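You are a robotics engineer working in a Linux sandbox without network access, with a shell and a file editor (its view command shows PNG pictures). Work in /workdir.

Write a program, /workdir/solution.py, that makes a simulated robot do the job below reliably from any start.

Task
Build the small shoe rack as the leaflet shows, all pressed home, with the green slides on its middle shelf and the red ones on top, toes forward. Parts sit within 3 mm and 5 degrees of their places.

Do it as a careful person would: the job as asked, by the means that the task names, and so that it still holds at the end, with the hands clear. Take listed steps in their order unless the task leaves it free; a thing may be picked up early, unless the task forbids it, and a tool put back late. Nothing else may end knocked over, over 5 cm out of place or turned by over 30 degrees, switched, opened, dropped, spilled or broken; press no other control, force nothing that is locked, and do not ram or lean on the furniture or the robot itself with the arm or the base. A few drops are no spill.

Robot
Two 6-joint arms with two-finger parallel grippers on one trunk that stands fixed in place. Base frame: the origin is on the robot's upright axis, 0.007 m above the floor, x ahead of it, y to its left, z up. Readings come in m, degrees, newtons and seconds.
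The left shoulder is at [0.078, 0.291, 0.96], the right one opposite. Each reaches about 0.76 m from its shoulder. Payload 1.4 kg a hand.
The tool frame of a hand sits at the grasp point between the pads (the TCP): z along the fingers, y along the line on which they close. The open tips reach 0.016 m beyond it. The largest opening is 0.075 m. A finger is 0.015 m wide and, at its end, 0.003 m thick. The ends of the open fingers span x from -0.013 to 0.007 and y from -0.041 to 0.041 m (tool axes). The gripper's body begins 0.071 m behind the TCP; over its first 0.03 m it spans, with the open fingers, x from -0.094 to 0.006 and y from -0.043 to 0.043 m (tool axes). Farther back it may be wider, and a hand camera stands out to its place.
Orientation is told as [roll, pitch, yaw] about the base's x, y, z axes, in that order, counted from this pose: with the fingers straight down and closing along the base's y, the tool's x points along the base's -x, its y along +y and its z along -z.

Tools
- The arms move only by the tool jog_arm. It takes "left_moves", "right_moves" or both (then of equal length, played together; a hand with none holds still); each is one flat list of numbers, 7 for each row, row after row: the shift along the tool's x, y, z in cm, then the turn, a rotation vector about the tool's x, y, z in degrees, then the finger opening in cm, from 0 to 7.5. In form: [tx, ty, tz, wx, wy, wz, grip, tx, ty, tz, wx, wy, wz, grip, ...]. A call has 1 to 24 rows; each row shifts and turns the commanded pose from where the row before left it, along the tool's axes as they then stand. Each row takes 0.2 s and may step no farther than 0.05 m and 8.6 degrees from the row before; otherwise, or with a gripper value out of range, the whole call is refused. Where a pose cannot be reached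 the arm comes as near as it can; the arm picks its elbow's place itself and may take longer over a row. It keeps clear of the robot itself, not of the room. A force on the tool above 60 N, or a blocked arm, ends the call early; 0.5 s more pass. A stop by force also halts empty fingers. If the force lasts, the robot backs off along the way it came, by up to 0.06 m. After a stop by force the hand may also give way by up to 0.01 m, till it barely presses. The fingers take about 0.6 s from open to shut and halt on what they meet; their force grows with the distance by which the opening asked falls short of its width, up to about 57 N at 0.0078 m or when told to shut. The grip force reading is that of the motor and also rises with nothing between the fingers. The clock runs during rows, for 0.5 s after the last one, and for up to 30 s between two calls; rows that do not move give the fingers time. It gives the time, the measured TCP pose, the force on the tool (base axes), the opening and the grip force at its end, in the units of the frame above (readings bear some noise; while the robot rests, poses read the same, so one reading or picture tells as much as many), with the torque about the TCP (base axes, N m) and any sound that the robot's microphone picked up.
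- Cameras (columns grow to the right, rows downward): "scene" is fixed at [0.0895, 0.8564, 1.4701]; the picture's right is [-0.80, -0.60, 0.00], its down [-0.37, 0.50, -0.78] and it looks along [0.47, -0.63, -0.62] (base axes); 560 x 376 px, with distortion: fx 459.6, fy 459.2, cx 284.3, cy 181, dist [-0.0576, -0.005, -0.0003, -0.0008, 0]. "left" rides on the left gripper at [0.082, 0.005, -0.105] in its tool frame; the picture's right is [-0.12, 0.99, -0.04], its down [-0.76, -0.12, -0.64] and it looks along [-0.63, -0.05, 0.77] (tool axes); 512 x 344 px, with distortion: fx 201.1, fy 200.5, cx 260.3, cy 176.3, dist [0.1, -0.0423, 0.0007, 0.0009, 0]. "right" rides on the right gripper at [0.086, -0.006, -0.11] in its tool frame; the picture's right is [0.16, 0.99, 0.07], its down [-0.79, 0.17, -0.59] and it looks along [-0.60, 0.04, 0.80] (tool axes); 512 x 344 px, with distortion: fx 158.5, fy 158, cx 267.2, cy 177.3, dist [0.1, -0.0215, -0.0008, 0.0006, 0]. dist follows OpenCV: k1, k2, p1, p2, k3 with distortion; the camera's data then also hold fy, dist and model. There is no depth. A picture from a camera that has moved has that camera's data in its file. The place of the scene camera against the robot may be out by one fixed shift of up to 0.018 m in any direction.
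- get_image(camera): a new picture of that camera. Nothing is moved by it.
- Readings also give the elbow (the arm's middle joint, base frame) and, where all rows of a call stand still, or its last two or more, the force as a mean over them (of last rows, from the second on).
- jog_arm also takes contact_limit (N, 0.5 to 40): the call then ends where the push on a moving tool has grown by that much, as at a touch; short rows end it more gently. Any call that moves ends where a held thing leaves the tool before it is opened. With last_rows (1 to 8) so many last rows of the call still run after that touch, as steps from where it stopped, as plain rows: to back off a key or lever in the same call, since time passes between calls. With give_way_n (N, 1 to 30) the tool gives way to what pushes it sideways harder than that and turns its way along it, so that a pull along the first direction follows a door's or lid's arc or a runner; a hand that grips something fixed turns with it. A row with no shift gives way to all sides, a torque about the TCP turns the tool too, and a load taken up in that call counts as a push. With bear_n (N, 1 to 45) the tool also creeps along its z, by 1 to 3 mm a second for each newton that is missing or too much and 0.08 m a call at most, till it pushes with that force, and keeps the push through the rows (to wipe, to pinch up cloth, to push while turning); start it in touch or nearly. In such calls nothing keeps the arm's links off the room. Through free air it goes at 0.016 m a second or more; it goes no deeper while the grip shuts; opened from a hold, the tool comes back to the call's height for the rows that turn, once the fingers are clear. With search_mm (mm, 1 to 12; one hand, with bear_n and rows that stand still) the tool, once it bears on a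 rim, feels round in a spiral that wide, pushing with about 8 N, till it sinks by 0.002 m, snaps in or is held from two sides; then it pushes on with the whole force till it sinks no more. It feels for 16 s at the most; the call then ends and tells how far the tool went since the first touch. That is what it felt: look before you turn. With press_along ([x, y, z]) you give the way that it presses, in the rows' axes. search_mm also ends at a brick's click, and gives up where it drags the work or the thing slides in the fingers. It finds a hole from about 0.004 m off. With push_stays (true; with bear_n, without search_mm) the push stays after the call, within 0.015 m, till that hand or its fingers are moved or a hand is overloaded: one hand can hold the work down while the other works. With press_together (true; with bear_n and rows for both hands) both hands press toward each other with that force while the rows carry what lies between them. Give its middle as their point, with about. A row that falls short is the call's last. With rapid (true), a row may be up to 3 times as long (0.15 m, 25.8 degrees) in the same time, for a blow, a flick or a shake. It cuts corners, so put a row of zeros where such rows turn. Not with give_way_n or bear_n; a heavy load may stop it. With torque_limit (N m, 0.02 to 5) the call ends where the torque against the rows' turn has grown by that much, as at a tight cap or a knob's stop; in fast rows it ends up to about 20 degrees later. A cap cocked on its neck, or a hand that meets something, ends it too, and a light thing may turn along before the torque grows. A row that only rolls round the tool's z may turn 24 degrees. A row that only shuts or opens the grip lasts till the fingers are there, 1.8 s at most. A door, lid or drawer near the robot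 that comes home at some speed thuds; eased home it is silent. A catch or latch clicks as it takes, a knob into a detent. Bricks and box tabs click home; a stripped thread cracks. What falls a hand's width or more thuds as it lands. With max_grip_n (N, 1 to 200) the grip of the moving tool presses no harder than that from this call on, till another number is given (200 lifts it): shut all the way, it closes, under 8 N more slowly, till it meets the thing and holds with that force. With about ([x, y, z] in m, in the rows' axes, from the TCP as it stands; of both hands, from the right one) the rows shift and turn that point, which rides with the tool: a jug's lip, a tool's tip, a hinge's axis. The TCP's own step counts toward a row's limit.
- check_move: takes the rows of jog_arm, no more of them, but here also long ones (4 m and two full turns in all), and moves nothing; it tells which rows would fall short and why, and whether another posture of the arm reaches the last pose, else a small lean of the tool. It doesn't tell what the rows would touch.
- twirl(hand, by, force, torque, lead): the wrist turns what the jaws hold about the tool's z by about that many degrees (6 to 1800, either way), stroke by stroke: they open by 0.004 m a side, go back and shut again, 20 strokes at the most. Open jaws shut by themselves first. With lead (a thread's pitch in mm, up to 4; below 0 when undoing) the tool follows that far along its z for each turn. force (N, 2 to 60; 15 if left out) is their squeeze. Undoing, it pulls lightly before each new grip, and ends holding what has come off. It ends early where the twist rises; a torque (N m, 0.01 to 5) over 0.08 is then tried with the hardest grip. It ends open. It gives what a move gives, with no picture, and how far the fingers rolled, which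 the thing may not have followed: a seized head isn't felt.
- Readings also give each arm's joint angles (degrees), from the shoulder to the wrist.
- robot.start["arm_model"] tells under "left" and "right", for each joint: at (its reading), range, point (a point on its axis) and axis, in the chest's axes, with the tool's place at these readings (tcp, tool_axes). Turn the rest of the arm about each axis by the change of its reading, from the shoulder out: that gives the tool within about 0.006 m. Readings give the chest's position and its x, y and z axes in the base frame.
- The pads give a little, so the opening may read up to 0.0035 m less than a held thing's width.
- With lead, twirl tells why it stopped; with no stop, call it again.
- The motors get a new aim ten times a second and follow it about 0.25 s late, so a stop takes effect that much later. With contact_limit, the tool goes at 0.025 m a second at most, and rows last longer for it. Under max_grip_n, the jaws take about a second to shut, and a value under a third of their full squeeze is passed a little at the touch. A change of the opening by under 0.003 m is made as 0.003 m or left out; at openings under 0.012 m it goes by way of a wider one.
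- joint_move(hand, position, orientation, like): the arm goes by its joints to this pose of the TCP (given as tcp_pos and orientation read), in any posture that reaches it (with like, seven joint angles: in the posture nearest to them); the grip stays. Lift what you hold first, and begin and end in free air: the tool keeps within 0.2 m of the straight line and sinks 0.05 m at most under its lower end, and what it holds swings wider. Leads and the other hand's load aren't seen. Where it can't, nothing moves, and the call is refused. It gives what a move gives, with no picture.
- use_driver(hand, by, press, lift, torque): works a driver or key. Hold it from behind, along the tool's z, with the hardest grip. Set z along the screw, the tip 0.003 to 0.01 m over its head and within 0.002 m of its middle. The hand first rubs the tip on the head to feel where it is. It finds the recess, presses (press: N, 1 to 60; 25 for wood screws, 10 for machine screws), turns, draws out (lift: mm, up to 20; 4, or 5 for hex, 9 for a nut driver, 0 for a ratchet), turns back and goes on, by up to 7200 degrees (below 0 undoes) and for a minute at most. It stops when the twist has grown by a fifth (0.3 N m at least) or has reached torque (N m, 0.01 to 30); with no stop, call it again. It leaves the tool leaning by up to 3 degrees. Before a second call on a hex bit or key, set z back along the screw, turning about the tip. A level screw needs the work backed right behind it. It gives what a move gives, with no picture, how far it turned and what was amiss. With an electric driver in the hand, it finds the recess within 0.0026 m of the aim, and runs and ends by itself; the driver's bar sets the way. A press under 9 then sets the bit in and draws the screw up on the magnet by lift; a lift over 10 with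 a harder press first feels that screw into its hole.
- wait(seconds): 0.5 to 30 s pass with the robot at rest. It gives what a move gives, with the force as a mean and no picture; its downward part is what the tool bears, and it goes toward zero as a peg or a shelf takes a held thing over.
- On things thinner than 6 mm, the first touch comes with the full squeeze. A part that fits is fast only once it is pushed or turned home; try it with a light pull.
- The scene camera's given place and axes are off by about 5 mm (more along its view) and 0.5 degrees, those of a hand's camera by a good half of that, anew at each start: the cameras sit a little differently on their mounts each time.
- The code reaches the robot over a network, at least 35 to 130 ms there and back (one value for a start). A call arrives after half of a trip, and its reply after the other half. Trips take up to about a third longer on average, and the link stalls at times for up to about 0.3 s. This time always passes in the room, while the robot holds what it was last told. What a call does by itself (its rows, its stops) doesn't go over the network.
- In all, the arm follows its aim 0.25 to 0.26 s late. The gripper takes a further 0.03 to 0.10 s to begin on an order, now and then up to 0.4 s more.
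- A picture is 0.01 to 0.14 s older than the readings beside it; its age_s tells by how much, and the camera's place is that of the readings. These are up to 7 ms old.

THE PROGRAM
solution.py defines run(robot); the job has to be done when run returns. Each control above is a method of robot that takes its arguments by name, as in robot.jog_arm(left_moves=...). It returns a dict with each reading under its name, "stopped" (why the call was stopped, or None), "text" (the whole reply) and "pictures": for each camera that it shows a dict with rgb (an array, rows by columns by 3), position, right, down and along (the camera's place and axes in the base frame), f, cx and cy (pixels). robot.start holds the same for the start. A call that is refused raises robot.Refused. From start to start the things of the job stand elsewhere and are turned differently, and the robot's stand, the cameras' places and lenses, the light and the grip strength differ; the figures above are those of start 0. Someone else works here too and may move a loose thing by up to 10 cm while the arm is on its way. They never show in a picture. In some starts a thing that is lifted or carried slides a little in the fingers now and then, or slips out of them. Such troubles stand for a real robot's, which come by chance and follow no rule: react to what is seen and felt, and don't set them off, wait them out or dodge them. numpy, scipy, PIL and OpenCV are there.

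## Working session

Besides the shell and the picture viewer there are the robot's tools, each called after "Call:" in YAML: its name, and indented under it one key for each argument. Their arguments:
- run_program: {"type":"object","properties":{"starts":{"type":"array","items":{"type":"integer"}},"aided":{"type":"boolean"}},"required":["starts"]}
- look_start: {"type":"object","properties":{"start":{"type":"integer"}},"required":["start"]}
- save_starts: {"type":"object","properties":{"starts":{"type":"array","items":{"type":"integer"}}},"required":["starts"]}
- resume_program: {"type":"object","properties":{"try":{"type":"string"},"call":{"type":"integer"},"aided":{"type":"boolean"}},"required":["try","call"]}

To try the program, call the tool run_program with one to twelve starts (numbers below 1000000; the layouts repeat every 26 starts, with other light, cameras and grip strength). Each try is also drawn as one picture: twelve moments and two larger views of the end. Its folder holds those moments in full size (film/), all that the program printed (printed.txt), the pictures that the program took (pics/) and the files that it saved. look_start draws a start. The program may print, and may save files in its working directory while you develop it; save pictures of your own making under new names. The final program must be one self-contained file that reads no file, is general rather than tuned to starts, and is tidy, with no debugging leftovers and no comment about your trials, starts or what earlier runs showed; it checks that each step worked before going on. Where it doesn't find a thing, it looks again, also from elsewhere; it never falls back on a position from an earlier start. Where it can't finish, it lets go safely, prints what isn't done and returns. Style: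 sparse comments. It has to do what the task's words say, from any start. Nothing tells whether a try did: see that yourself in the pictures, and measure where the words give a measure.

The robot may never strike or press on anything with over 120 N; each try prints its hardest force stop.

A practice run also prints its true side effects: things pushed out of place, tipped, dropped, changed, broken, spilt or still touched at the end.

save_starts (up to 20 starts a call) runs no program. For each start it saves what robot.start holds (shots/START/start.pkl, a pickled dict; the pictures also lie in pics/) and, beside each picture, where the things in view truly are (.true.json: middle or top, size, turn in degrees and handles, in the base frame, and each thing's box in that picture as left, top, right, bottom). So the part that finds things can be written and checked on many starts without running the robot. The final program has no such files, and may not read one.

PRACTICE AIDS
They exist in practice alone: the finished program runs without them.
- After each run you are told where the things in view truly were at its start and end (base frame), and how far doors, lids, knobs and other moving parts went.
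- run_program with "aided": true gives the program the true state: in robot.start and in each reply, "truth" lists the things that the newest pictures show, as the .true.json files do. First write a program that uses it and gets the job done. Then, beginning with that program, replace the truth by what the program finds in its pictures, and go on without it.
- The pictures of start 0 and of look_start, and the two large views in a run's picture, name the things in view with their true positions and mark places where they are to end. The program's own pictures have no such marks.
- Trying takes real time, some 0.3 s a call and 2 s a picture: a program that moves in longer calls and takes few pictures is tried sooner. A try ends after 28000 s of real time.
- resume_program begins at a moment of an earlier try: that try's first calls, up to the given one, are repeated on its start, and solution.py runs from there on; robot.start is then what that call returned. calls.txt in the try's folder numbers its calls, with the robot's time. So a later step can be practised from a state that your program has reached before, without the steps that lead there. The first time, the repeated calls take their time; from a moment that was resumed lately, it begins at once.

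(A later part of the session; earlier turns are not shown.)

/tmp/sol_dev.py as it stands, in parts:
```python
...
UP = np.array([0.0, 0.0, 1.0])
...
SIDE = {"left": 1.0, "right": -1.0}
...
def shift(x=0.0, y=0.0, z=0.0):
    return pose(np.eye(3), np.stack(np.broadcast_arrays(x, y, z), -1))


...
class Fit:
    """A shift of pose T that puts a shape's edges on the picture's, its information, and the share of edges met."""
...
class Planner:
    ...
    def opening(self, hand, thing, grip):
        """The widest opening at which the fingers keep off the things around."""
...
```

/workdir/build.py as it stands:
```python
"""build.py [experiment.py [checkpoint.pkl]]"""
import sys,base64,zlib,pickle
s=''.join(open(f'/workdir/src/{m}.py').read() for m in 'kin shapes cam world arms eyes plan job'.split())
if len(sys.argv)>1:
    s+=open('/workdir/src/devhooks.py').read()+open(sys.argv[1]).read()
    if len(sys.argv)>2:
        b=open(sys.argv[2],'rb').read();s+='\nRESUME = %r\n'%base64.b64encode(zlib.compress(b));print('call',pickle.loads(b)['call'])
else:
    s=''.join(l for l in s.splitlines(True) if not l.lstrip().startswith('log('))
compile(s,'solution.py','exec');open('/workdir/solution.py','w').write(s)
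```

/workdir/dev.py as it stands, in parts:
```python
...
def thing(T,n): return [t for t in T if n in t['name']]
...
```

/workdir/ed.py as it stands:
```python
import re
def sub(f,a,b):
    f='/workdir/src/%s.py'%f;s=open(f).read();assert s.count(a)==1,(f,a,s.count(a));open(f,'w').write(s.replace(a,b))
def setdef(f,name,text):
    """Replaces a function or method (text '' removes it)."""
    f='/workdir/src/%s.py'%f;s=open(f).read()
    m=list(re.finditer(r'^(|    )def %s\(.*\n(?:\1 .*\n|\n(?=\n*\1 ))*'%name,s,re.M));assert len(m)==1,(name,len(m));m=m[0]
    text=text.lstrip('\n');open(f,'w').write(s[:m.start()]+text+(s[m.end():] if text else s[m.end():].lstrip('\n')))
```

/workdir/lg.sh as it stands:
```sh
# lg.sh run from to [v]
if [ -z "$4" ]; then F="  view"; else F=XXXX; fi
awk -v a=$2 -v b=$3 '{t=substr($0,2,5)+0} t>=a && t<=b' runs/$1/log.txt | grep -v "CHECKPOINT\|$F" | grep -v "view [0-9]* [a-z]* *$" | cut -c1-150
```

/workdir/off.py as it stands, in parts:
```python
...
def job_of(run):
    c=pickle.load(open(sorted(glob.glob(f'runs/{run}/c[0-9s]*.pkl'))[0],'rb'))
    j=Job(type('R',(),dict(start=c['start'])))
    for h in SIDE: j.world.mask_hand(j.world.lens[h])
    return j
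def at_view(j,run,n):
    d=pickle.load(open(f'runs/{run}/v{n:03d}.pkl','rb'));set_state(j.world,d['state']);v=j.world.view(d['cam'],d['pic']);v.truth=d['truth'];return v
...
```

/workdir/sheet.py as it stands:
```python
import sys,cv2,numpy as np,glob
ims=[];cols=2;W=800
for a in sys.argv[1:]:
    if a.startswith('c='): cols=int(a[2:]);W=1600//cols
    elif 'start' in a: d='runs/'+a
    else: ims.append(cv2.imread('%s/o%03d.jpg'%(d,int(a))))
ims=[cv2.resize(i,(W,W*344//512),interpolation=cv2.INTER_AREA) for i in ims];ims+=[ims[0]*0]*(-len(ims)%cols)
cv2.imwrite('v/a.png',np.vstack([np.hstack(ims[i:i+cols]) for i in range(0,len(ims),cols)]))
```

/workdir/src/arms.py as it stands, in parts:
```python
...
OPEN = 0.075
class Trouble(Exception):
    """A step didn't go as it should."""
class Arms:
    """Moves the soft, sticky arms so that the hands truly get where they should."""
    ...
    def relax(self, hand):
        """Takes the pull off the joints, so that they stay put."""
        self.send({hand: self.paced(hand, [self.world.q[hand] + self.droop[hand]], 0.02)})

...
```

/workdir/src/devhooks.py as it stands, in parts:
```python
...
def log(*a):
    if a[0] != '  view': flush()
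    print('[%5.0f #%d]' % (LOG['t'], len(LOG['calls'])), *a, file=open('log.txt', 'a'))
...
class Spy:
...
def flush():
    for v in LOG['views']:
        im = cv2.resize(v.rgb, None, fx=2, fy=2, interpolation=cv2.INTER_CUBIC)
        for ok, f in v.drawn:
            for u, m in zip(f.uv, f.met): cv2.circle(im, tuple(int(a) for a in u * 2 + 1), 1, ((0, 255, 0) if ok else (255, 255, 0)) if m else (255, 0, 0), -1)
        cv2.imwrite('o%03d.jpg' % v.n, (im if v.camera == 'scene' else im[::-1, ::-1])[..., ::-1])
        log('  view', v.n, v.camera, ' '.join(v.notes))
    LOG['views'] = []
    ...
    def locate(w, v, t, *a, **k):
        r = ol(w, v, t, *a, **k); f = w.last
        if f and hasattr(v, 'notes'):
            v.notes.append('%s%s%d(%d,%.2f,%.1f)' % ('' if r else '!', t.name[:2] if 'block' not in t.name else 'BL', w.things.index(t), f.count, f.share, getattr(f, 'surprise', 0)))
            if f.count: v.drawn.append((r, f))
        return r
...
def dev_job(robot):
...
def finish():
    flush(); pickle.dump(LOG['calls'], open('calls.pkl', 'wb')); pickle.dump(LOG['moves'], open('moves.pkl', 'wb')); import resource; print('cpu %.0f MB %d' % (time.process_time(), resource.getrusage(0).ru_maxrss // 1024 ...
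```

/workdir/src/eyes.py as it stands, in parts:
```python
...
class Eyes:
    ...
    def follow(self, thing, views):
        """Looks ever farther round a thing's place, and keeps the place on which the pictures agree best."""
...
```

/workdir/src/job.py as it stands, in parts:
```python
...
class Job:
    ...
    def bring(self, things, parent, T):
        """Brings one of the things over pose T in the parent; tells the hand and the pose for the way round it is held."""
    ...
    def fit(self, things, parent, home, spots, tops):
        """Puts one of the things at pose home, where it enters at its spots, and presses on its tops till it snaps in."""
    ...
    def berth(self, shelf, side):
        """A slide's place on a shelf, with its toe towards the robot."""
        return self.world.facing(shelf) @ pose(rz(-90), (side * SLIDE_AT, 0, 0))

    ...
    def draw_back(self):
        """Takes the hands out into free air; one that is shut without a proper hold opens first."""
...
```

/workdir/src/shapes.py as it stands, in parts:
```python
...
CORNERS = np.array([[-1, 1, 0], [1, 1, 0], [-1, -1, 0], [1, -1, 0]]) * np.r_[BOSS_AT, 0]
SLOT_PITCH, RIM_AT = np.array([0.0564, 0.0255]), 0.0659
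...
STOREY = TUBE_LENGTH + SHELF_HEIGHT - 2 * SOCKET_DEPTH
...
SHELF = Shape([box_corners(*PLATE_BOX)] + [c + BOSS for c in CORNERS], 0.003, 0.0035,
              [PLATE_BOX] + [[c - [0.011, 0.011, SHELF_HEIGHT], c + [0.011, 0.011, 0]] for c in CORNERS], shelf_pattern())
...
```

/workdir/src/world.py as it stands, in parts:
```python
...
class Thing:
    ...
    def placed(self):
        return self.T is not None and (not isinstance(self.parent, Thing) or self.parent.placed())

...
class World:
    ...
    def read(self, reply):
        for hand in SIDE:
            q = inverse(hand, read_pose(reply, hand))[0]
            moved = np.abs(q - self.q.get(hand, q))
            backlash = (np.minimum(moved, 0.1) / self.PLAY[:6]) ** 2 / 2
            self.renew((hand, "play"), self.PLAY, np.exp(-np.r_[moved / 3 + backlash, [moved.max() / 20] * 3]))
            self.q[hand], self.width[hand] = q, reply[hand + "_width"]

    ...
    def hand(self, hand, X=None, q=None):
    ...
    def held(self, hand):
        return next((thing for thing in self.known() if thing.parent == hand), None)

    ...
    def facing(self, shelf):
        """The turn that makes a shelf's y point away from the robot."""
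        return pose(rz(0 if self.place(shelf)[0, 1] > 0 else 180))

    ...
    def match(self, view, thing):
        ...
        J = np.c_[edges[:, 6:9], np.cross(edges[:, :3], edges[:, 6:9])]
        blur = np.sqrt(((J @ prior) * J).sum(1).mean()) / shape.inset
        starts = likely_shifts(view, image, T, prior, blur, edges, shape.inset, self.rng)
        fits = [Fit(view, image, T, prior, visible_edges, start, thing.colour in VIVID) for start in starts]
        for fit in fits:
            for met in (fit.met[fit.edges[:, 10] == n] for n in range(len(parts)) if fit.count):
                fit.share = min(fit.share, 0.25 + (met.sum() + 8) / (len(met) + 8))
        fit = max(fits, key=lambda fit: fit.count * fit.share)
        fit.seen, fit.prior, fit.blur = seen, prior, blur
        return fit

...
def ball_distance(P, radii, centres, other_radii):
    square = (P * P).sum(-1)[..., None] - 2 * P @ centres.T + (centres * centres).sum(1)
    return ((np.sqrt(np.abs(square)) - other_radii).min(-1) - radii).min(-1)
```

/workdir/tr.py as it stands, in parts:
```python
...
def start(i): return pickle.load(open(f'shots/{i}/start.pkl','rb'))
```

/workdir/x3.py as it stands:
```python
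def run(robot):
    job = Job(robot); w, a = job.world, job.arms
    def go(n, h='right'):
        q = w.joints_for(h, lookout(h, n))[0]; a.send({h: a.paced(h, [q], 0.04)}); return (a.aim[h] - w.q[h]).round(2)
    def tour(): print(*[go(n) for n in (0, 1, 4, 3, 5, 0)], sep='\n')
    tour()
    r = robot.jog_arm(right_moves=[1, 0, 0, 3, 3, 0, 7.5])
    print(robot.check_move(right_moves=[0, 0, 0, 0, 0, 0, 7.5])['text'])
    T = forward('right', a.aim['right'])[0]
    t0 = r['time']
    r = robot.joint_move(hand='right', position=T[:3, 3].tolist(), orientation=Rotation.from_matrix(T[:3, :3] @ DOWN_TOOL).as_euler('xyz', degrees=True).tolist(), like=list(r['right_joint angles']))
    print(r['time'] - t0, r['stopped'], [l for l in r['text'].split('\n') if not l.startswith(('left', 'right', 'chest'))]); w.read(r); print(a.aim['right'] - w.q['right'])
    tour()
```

```bash
cd /workdir && bash lg.sh 036_start147 636 656 v | cut -c1-130 | tail -14;  python sheet.py c=3 036_start147 254 256 258 260 268 270
```

```text
[  641 #520]   view 250 right bl1(231,0.89,0.2) pi2(287,0.73,0.6)
[  641 #520]   view 251 scene bl1(255,0.93,0.2) cr0(161,0.87,0.1)
[  643 #523]   view 252 right bl1(173,0.83,1.5) pi2(247,0.73,1.2)
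[  643 #523]   view 253 scene bl1(256,0.93,0.2) cr0(161,0.87,0.1)
[  643 #523] grip miss [-0.1 -0.1  0.3] [-0.05  0.05  0.3 ] nudge 0.0 26.0
[  645 #524] width 0.0125 0.013688599104710347
[  650 #526] > hand_over right 
[  652 #529]   view 254 right bl1(176,0.95,0.8) pi2(263,0.79,0.5)
[  652 #529]   view 255 scene bl1(255,0.91,0.2) cr0(182,0.90,0.2) pi2(234,0.60,0.3)
[  652 #529] slip [0.1 0.2 0. ] [ 0.05 -0.1  -0.1 ]
[  655 #532]   view 256 right cr0(86,0.96,0.4) pi2(261,0.79,0.2)
[  655 #532]   view 257 scene bl1(254,0.91,0.2) cr0(181,0.89,0.2)
[  655 #532] slip [0.  0.2 0. ] [ 0.06 -0.12 -0.1 ]
[  655 #532] > take left pink shelf2 tilt 90
```

View /workdir/v/a.png

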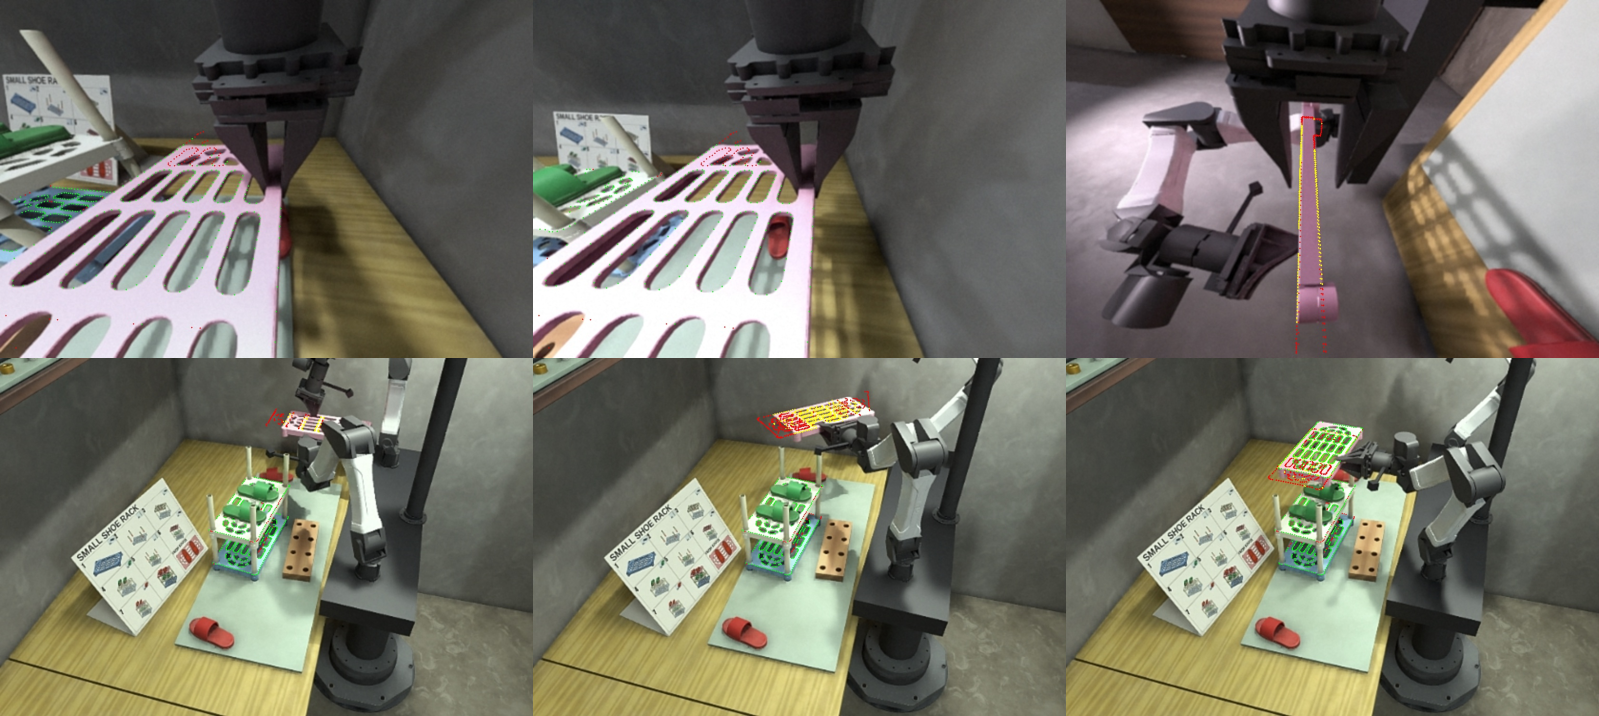

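```bash
cd /workdir && bash lg.sh 036_start147 625 640 v | cut -c1-150 | tail -12; python - <<'E'
import pickle
for n in range(243,254):
    d=pickle.load(open(f'runs/036_start147/v{n:03d}.pkl','rb'));print(n,d['t'],[(u['centre'],u['yaw']) for u in d['truth'] if 'pink' in u['name']])
E
```

```text
[  626 #509]   view 244 scene bl1(259,0.93,0.1) cr0(134,0.66,0.3) pi2(268,0.99,0.3) gr4(100,0.83,0.4)
[  626 #509] slide off [-0.  -0.1 -0.2] [-0.02 -0.04 -0.03]
[  626 #509] STEP 12 the check of a green slide
[  626 #509] > watch left  
[  630 #513]   view 245 left bl1(479,0.91,0.2) cr0(206,0.79,0.2) pi2(213,0.94,1.1) gr5(82,0.91,0.7)
[  630 #513]   view 246 right cr0(148,0.84,0.3) gr5(86,0.79,0.9)
[  630 #513]   view 247 scene bl1(257,0.92,0.2) cr0(126,0.64,0.2) pi2(136,0.97,0.2) gr5(104,0.86,0.5)
[  630 #513] slide off [ 0.3  1.7 -0.2] [-0.13 -0.06  0.24]
[  630 #513] STEP 13 the pink shelf
[  633 #514] > take right pink shelf2 tilt 15
[  639 #517]   view 248 right bl1(246,0.94,0.6) !cr0(34,0.54,0.5) !pi2(48,0.12,0.5) !pi2(47,0.12,0.5) pi2(282,0.72,4.1)
[  639 #517]   view 249 scene bl1(253,0.92,0.2) cr0(161,0.87,0.1)
243 626.5 [([0.401, -0.082, 0.763], 176.0)]
244 626.5 [([0.401, -0.082, 0.763], 176.0)]
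245 630.1 [([0.401, -0.082, 0.763], 176.0)]
246 630.1 [([0.401, -0.082, 0.763], 176.0)]
247 630.1 [([0.401, -0.082, 0.763], 176.0)]
248 639.0 [([0.347, -0.091, 0.763], 176.0)]
249 639.0 [([0.347, -0.091, 0.763], 176.0)]
250 640.8 [([0.347, -0.091, 0.763], 176.0)]
251 640.8 [([0.347, -0.091, 0.763], 176.0)]
252 643.3 [([0.347, -0.091, 0.763], 176.0)]
253 643.3 [([0.347, -0.091, 0.763], 176.0)]
```

```bash
cd /workdir && python - <<'E'
from ed import *
sub('world','''        fit.seen, fit.prior, fit.blur = seen, prior, blur
''','''        bare = thing.parent is None and not any(other.parent is thing for other in self.things)
        if shape is SHELF and bare and 0.55 < fit.share < 0.9:
            # The slots repeat, so a fit that is off by one of them meets many edges, too.
            rivals = [Fit(view, image, fit.pose @ shift(*way * step), prior, visible_edges, np.zeros(6))
                      for step in np.diag(SLOT_PITCH) for way in (1, -1)]
            fit.share *= not any(rival.share > fit.share + 0.05 and rival.count > 0.7 * fit.count for rival in rivals)
        fit.seen, fit.prior, fit.blur = seen, prior, blur
''')
sub('world','''    square = (P * P).sum(-1)[..., None] - 2 * P @ centres.T + (centres * centres).sum(1)
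    return ((np.sqrt(np.abs(square)) - other_radii).min(-1) - radii).min(-1)''','''    P, centres = np.float32(P), np.float32(centres)
    square = (P * P).sum(-1)[..., None] - 2 * P @ centres.T + (centres * centres).sum(1)
    return ((np.sqrt(np.abs(square)) - np.float32(other_radii)).min(-1) - radii).min(-1)''')
E
cat > t24.py <<'E'
exec(open('off.py').read())
run='036_start147';j=job_of(run);w=j.world
oF=Fit.__init__
def F(s,*a): oF(s,*a);print('   fit',s.count,round(s.share,2),end='')
Fit.__init__=F
for n in (248,250,252):
    v=at_view(j,run,n);th=w.things[2]
    if n==248: print(j.eyes.follow(th,[v]))
    else: print(w.locate(v,th))
E
python t24.py; grep -h -B8 "isn't seen" runs/036*/log.txt | cut -c1-150
```

```text
   fit 74 0.19   fit 280 0.72   fit 280 0.72   fit 281 0.72   fit 177 0.47   fit 332 0.97   fit 204 0.49   fit 203 0.55   fit 283 0.73   fit 282 0.72   fit 282 0.72   fit 177 0.47   fit 334 0.97   fit 204 0.49   fit 201 0.54False
   fit 285 0.73   fit 177 0.46   fit 342 0.97   fit 208 0.51   fit 213 0.59False
   fit 246 0.73   fit 140 0.45   fit 294 0.95   fit 204 0.57   fit 177 0.56False
[  867 #707]   view 358 right !pi0(62,0.39,5.3) !pi0(62,0.39,5.5) !pi0(36,0.23,1.0) !pi0(67,0.35,2.8)
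[  867 #707] push miss [ 0.5 -0.4  0.1] [ 0.14  0.03 -0.12]
[  872 #709] ROBOT None ['heard: snap']
[  876 #713] CHECKPOINT 14
[  876 #713] STEP 14 a red slide
[  882 #714] > take right red slide7 tilt 15
[  886 #717]   view 359 right bl1(223,0.93,1.6) !re7(0,0.00,0.0) !re7(0,0.00,0.0) !re7(0,0.00,0.0) !re7(0,0.00,0.0)
[  886 #717]   view 360 scene bl1(106,0.92,0.5) !re7(0,0.00,0.0) !re7(0,0.00,0.0) !re7(0,0.00,0.0) !re7(28,0.23,4.9)
[  886 #717] TROUBLE the red slide isn't seen where it should be
--
[  827 #680] ROBOT None ['heard: snap']
[  832 #684] CHECKPOINT 14
[  832 #684] STEP 14 a red slide
[  837 #685] > take left red slide7 tilt 53
[  840 #688]   view 348 left !re7(49,0.57,1.4) !re7(51,0.58,1.4) re7(52,0.60,1.2)
[  840 #688]   view 349 scene bl0(299,0.96,0.2) cr1(170,0.85,0.2) pi2(540,0.91,1.9)
[  843 #691]   view 350 left !re7(32,0.41,1.0) !re7(31,0.39,1.0) !re7(37,0.47,1.1) !re7(42,0.53,1.9)
[  843 #691]   view 351 scene bl0(301,0.96,0.3) cr1(171,0.86,0.2) pi2(549,0.93,1.0)
[  843 #691] TROUBLE the red slide isn't seen where it should be
```

```bash
cd /workdir && bash lg.sh 036_start130 845 868 v | cut -c1-150 | tail -12; bash lg.sh 036_start149 843 880 v | cut -c1-170 | grep -v "> " | head -12; python sheet.py c=3 036_start149 348 350 351; cp v/a.png v/b.png;  python sheet.py c=3 036_start130 355 357 358; python -c "
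import cv2,numpy as np
a,b=cv2.imread('v/a.png'),cv2.imread('v/b.png');cv2.imwrite('v/a.png',np.vstack([b,a]))"
```

```text
[  846 #692] push left 42.32100830955275 [0.003 0.    0.016]
[  849 #695]   view 352 left pi0(549,0.95,1.0)
[  849 #695]   view 353 scene bl1(389,0.88,0.3) cr2(136,0.84,0.1) pi0(285,0.95,0.5)
[  854 #698]   view 354 left cr2(68,0.77,0.8) pi0(410,0.88,0.8)
[  854 #698] push miss [ 1.6 -0.4 -0.2] [-0.11  0.29 -0.12]
[  855 #699] push right 72.02341368594014 [0.003 0.    0.016]
[  859 #702]   view 355 right !pi0(12,0.11,2.4)
[  859 #702]   view 356 scene bl1(398,0.90,0.2) cr2(133,0.84,0.1) pi0(256,0.93,0.4)
[  864 #705]   view 357 right !pi0(17,0.11,2.8) !pi0(28,0.18,4.1) !pi0(27,0.14,1.9) !pi0(106,0.58,3.2)
[  867 #707]   view 358 right !pi0(62,0.39,5.3) !pi0(62,0.39,5.5) !pi0(36,0.23,1.0) !pi0(67,0.35,2.8)
[  867 #707] push miss [ 0.5 -0.4  0.1] [ 0.14  0.03 -0.12]
[  843 #691]   view 350 left !re7(32,0.41,1.0) !re7(31,0.39,1.0) !re7(37,0.47,1.1) !re7(42,0.53,1.9)
[  843 #691]   view 351 scene bl0(301,0.96,0.3) cr1(171,0.86,0.2) pi2(549,0.93,1.0)
[  843 #691] TROUBLE the red slide isn't seen where it should be
[  850 #698]   view 352 scene pi2(575,0.97,0.6) bl0(299,0.97,1.0) cr1(177,0.91,0.4) BL3(218,1.00,0.1) gr4(62,0.87,0.3) gr5(67,0.94,0.2) !re6(1,0.01,0.
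[  850 #698]   view 353 left bl0(397,0.87,0.5) cr1(84,0.79,0.5) BL3(71,1.00,0.3) gr4(37,0.95,1.4) gr5(49,0.61,0.5) !re6(23,0.20,1.1) S:re6=102,0.92 re
[  850 #698]   view 354 right pi2(264,0.88,1.8) bl0(185,0.86,2.4) cr1(99,0.66,0.7) gr4(73,0.81,1.5) gr5(47,0.76,1.1) re7(51,0.98,0.7)
[  859 #702]   view 355 left re7(60,0.69,0.8)
[  859 #702]   view 356 scene bl0(301,0.96,0.3) cr1(170,0.87,0.2) pi2(569,0.96,0.5)
[  861 #705]   view 357 left re7(65,0.81,0.5)
[  861 #705]   view 358 scene bl0(300,0.96,0.2) cr1(169,0.87,0.2) pi2(570,0.96,0.4)
[  863 #708]   view 359 left !bl0(48,0.53,0.8) re7(44,0.71,1.5)
[  863 #708]   view 360 scene bl0(296,0.95,0.2) cr1(172,0.88,0.2) pi2(575,0.97,0.4)
```

View /workdir/v/a.png

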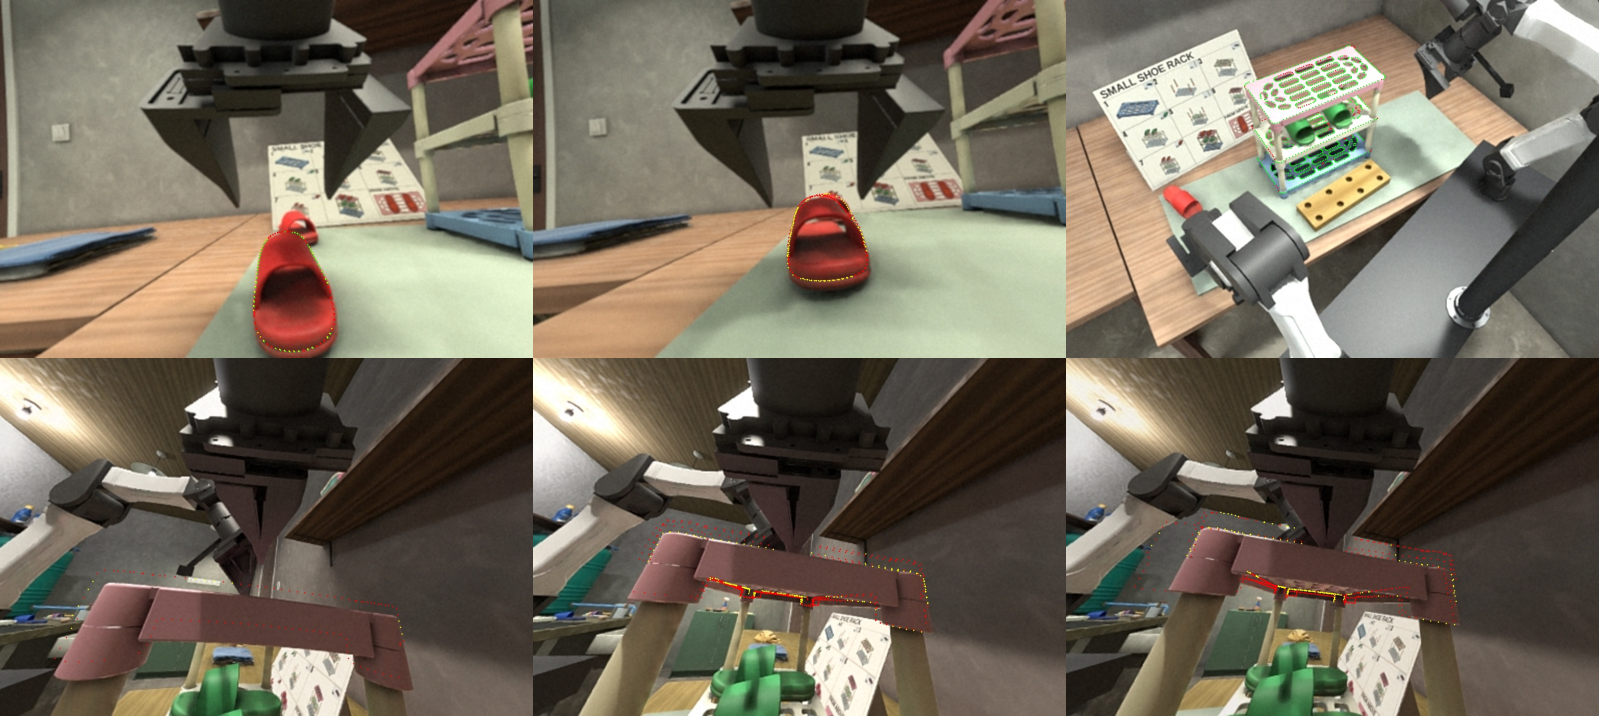

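```bash
cd /workdir && cat > drop.py <<'E'
DROP = dict(rows=None)
def arm_drops():
    osend = Arms.send
    def send(a, paths, *r, **k):
        h = next(iter(paths)); th = a.world.held(h)
        if DROP['rows'] is None or not th or a.opening[h] or r or k: return osend(a, paths, *r, **k)
        p = np.asarray(paths[h])
        if len(p) <= DROP['rows']: DROP['rows'] -= len(p); return osend(a, paths)
        n, DROP['rows'] = DROP['rows'], None
        if n: osend(a, {h: p[:n]})
        a.opening[h] = min(th.girth + 0.03, OPEN); osend(a, {h: p[n:n + 2]}); a.opening[h] = 0; osend(a, {h: [a.aim[h]]})
        log('DROPPED', th.name, a.world.hand(h)[:3, 3]); raise Trouble('test drop')
    Arms.send = send
E
cat drop.py > x3.py; cat >> x3.py <<'E'
def run(robot):
    job = dev_job(robot); arm_drops(); w = job.world
    rng = np.random.default_rng(int(1e4 * robot.start['left_tcp_pos'][0])); blue = w.shelves[0]
    try:
        for k in range(10):
            tube = k not in (1, 4, 8, 9)
            things = [t for t in (w.tubes if tube else w.slides) if t.placed()]
            T = w.facing(blue) @ shift(*CORNERS[k % 4] + UP * STOREY * (k % 2)) if tube else shift(z=STOREY * (1 + k % 2)) @ job.berth(blue, 1)
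            DROP['rows'] = int(rng.integers(5, 17))
            try: job.bring(things, blue, T); DROP['rows'] = 0; h = next(h for h in SIDE if w.held(h)); job.arms.relax(h)
            except Trouble as e: log(e); job.draw_back()
        for n, views in enumerate(job.eyes.tour()):
            for v in views:
                for s in w.shelves + [w.block]: w.locate(v, s)
            flush()
    except Exception as e: print(traceback.format_exc())
    finish()
E
python build.py x3.py
```

```text
(no output)
```

Call:
run_program:
  starts: [3,7,12,22]
  aided: true

```text
start 3: the program ran to its end; ended at 329 s after 232 calls; force stops 0; side effects: kr tube7 was dropped, not set down; picture: runs/037_start3/film.png
truly, at the start (base frame, m): small blue shelf middle [0.536, 0.178, 0.76], turned -82.0 degrees; small green slide middle [0.513, 0.577, 0.771], turned 5.0 degrees; small green slide middle [0.606, -0.2, 0.771], turned 1.0 degrees; small red slide middle [0.439, -0.227, 0.771], turned 1.0 degrees; small red slide middle [0.335, 0.549, 0.771], turned 5.0 degrees; small cream shelf middle [0.384, 0.426, 0.755], turned 7.0 degrees; small pink shelf middle [0.517, -0.077, 0.76], turned 7.0 degrees; short tube middle [0.41, 0.044, 0.819], turned 139.0 degrees; short tube middle [0.358, 0.042, 0.819], turned 84.0 degrees; short tube middle [0.407, 0.119, 0.819], turned 147.0 degrees; short tube middle [0.356, 0.118, 0.819], turned -152.0 degrees; short tube middle [0.405, 0.195, 0.819], turned 158.0 degrees; short tube middle [0.353, 0.193, 0.819], turned -136.0 degrees; short tube middle [0.402, 0.27, 0.819], turned -106.0 degrees; short tube middle [0.351, 0.268, 0.819], turned -6.0 degrees; tube block middle [0.38, 0.156, 0.758], turned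 92.0 degrees
truly, at the end (base frame, m): small blue shelf middle [0.536, 0.178, 0.76], turned -82.0 degrees; small green slide middle [0.471, 0.537, 0.808], turned 42.0 degrees; small green slide middle [0.574, -0.186, 0.782], turned 14.0 degrees; small red slide middle [0.428, -0.219, 0.771], turned 7.0 degrees; small red slide middle [0.384, 0.495, 0.799], turned 52.0 degrees; small cream shelf middle [0.384, 0.427, 0.755], turned 7.0 degrees; small pink shelf middle [0.517, -0.077, 0.76], turned 7.0 degrees; short tube middle [0.415, 0.038, 0.819], turned 141.0 degrees; short tube middle [0.36, 0.043, 0.819], turned 80.0 degrees; short tube middle [0.411, 0.131, 0.84], turned 145.0 degrees; short tube middle [0.39, 0.109, 0.84], turned -144.0 degrees; short tube middle [0.41, 0.083, 0.781], turned 145.0 degrees; short tube middle [0.538, 0.191, 0.785], turned -81.0 degrees; short tube middle [0.416, 0.194, 0.781], turned -21.0 degrees; short tube middle [0.386, 0.328, 0.813], turned 45.0 degrees; rack leaflet middle [0.753, 0.556, 0.865], turned -89.0 degrees
cpu 43 MB 261

start 7: the program ran to its end; ended at 342 s after 242 calls; force stops 0; side effects: kr tube1 was dropped, not set down; picture: runs/037_start7/film.png
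truly, at the start (base frame, m): small blue shelf middle [0.552, -0.068, 0.767], turned -71.0 degrees; small green slide middle [0.426, -0.48, 0.776], turned 39.0 degrees; small green slide middle [0.539, 0.323, 0.776], turned 20.0 degrees; small red slide middle [0.378, 0.284, 0.776], turned 171.0 degrees; small red slide middle [0.727, -0.423, 0.776], turned 4.0 degrees; small cream shelf middle [0.472, 0.172, 0.767], turned -163.0 degrees; small pink shelf middle [0.524, -0.311, 0.767], turned -161.0 degrees; short tube middle [0.415, -0.195, 0.817], turned -93.0 degrees; short tube middle [0.371, -0.2, 0.817], turned -144.0 degrees; short tube middle [0.408, -0.131, 0.817], turned -152.0 degrees; short tube middle [0.364, -0.135, 0.817], turned -7.0 degrees; short tube middle [0.402, -0.066, 0.817], turned 72.0 degrees; short tube middle [0.357, -0.071, 0.817], turned -176.0 degrees; short tube middle [0.395, -0.002, 0.817], turned 161.0 degrees; short tube middle [0.351, -0.006, 0.817], turned 52.0 degrees; tube block middle [0.383, -0.101, 0.765], turned 96.0 degrees
truly, at the end (base frame, m): small blue shelf middle [0.552, -0.068, 0.767], turned -71.0 degrees; small green slide middle [0.422, -0.477, 0.776], turned 37.0 degrees; small green slide middle [0.506, 0.289, 0.776], turned -7.0 degrees; small red slide middle [0.468, 0.154, 0.804], turned -118.0 degrees; small red slide middle [0.707, -0.363, 0.776], turned -12.0 degrees; small cream shelf middle [0.478, 0.17, 0.767], turned -165.0 degrees; small pink shelf middle [0.524, -0.31, 0.767], turned -161.0 degrees; short tube middle [0.419, -0.195, 0.817], turned -92.0 degrees; short tube middle [0.431, -0.227, 0.76], turned 98.0 degrees; short tube middle [0.434, -0.095, 0.811], turned -159.0 degrees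; short tube middle [0.451, -0.104, 0.76], turned -10.0 degrees; short tube middle [0.578, -0.117, 0.788], turned -72.0 degrees; short tube middle [0.36, -0.071, 0.817], turned -175.0 degrees; short tube middle [0.449, -0.013, 0.787], turned -97.0 degrees; short tube middle [0.353, -0.006, 0.817], turned 53.0 degrees; rack leaflet middle [0.773, 0.235, 0.874], turned -81.0 degrees
cpu 45 MB 262

start 12: the program ran to its end; ended at 250 s after 179 calls; force stops 0; side effects: kr tube4 on the floor; kr red0 is still touched; picture: runs/037_start12/film.png
truly, at the start (base frame, m): small blue shelf middle [0.505, -0.05, 0.774], turned -76.0 degrees; small green slide middle [0.634, -0.411, 0.784], turned 55.0 degrees; small green slide middle [0.482, -0.449, 0.784], turned 34.0 degrees; small red slide middle [0.431, 0.323, 0.784], turned -170.0 degrees; small red slide middle [0.258, 0.293, 0.784], turned -157.0 degrees; small cream shelf middle [0.392, 0.182, 0.774], turned 14.0 degrees; small pink shelf middle [0.454, -0.314, 0.768], turned -163.0 degrees; short tube middle [0.417, -0.184, 0.83], turned 152.0 degrees; short tube middle [0.37, -0.2, 0.83], turned 111.0 degrees; short tube middle [0.394, -0.115, 0.83], turned 26.0 degrees; short tube middle [0.347, -0.132, 0.83], turned -3.0 degrees; short tube middle [0.37, -0.047, 0.83], turned 22.0 degrees; short tube middle [0.323, -0.063, 0.83], turned 29.0 degrees; short tube middle [0.346, 0.022, 0.83], turned 3.0 degrees; short tube middle [0.299, 0.006, 0.83], turned -32.0 degrees; tube block middle [0.358, -0.089, 0.772], turned 109.0 degrees
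truly, at the end (base frame, m): small blue shelf middle [0.506, -0.058, 0.774], turned -76.0 degrees; small green slide middle [0.634, -0.411, 0.784], turned 55.0 degrees; small red slide middle [0.459, 0.207, 0.858], turned -105.0 degrees; small red slide middle [0.429, 0.15, 0.816], turned -129.0 degrees; small cream shelf middle [0.398, 0.154, 0.774], turned 14.0 degrees; small pink shelf middle [0.455, -0.315, 0.768], turned -164.0 degrees; short tube middle [0.394, -0.116, 0.83], turned 26.0 degrees; short tube middle [0.324, -0.064, 0.83], turned 29.0 degrees; short tube middle [0.372, 0.044, 0.824], turned 22.0 degrees; short tube middle [0.314, 0.013, 0.851], turned -33.0 degrees; rack board middle [0.451, -0.064, 0.752], turned -76.0 degrees; tube block middle [0.359, -0.089, 0.772], turned 109.0 degrees; rack leaflet middle [0.721, 0.368, 0.874], turned -92.0 degrees
cpu 36 MB 245

start 22: the program ran to its end; ended at 326 s after 238 calls; force stops 0; side effects: kr red1 is still touched; kr tube2 was dropped, not set down; picture: runs/037_start22/film.png
truly, at the start (base frame, m): small blue shelf middle [0.455, 0.172, 0.766], turned -80.0 degrees; small green slide middle [0.302, 0.546, 0.776], turned -158.0 degrees; small green slide middle [0.436, -0.224, 0.776], turned 27.0 degrees; small red slide middle [0.577, -0.178, 0.776], turned -143.0 degrees; small red slide middle [0.447, 0.588, 0.776], turned 8.0 degrees; small cream shelf middle [0.359, 0.426, 0.766], turned -163.0 degrees; small pink shelf middle [0.484, -0.069, 0.766], turned -167.0 degrees; short tube middle [0.363, 0.04, 0.819], turned 134.0 degrees; short tube middle [0.316, 0.032, 0.819], turned 149.0 degrees; short tube middle [0.351, 0.107, 0.819], turned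 -59.0 degrees; short tube middle [0.305, 0.1, 0.819], turned 131.0 degrees; short tube middle [0.34, 0.175, 0.819], turned -179.0 degrees; short tube middle [0.294, 0.167, 0.819], turned -142.0 degrees; short tube middle [0.329, 0.243, 0.819], turned 120.0 degrees; short tube middle [0.283, 0.235, 0.819], turned 93.0 degrees; tube block middle [0.323, 0.137, 0.764], turned 99.0 degrees
truly, at the end (base frame, m): small blue shelf middle [0.455, 0.173, 0.766], turned -80.0 degrees; small green slide middle [0.41, 0.448, 0.805], turned -164.0 degrees; small green slide middle [0.467, -0.111, 0.805], turned 73.0 degrees; small red slide middle [0.553, -0.01, 0.805], turned -157.0 degrees; small red slide middle [0.425, 0.481, 0.838], turned 90.0 degrees; small cream shelf middle [0.354, 0.379, 0.766], turned -166.0 degrees; small pink shelf middle [0.485, -0.068, 0.766], turned -167.0 degrees; short tube middle [0.36, 0.031, 0.819], turned 132.0 degrees; short tube middle [0.319, 0.03, 0.819], turned 147.0 degrees; short tube middle [0.37, 0.183, 0.813], turned -65.0 degrees; short tube middle [0.371, 0.051, 0.795], turned -76.0 degrees; short tube middle [0.418, 0.029, 0.832], turned -124.0 degrees; short tube middle [0.408, 0.083, 0.789], turned 146.0 degrees; short tube middle [0.571, 0.335, 0.759], turned 102.0 degrees; short tube middle [0.366, 0.293, 0.832], turned 69.0 degrees; rack leaflet middle [0.689, 0.533, 0.87], turned -74.0 degrees
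cpu 46 MB 269
```

```bash
cd /workdir && grep -h "DROPPED" runs/037*/log.txt | awk '{print $NF, $4}' | tr '\n' ' '; python - <<'E'
import pickle,glob,cv2,numpy as np
rows=[]
for s in (3,7,22):
    fs=sorted(glob.glob(f'runs/037_start{s}/v*.pkl'));ims=[]
    for k in (-12,-14,-13):
        d=pickle.load(open(fs[k],'rb'));im=np.uint8(d['pic']['rgb']);im=im if d['cam']=='scene' else im[::-1,::-1]
        ims.append(cv2.resize(im,(560,376)))
    rows.append(np.hstack(ims))
cv2.imwrite('v/a.png',np.vstack(rows)[...,::-1])
E
```

```text
0.9314] DROPPED 0.8385] DROPPED 0.9372] DROPPED 0.9847] DROPPED 0.8226] DROPPED 0.8127] DROPPED 0.8894] DROPPED 0.8215] DROPPED 0.8136] DROPPED 0.9269] DROPPED 0.9014] DROPPED 0.9298] DROPPED 1.0598] DROPPED 0.9123] DROPPED 1.0166] DROPPED 0.9239] DROPPED 1.0309] DROPPED 0.8374] DROPPED 0.8379] DROPPED 0.9851] DROPPED 0.8448] DROPPED 0.9373] DROPPED 1.0025] DROPPED 0.8618] DROPPED 1.0029] DROPPED 0.9301] DROPPED 0.9871] DROPPED 0.8314] DROPPED 0.8577] DROPPED 0.9078] DROPPED 0.8571] DROPPED 0.9165] DROPPED 0.9903] DROPPED 0.8313] DROPPED 1.0255] DROPPED 0.9151] DROPPED 1.0441] DROPPED 0.8331] DROPPED 0.8627] DROPPED 
```

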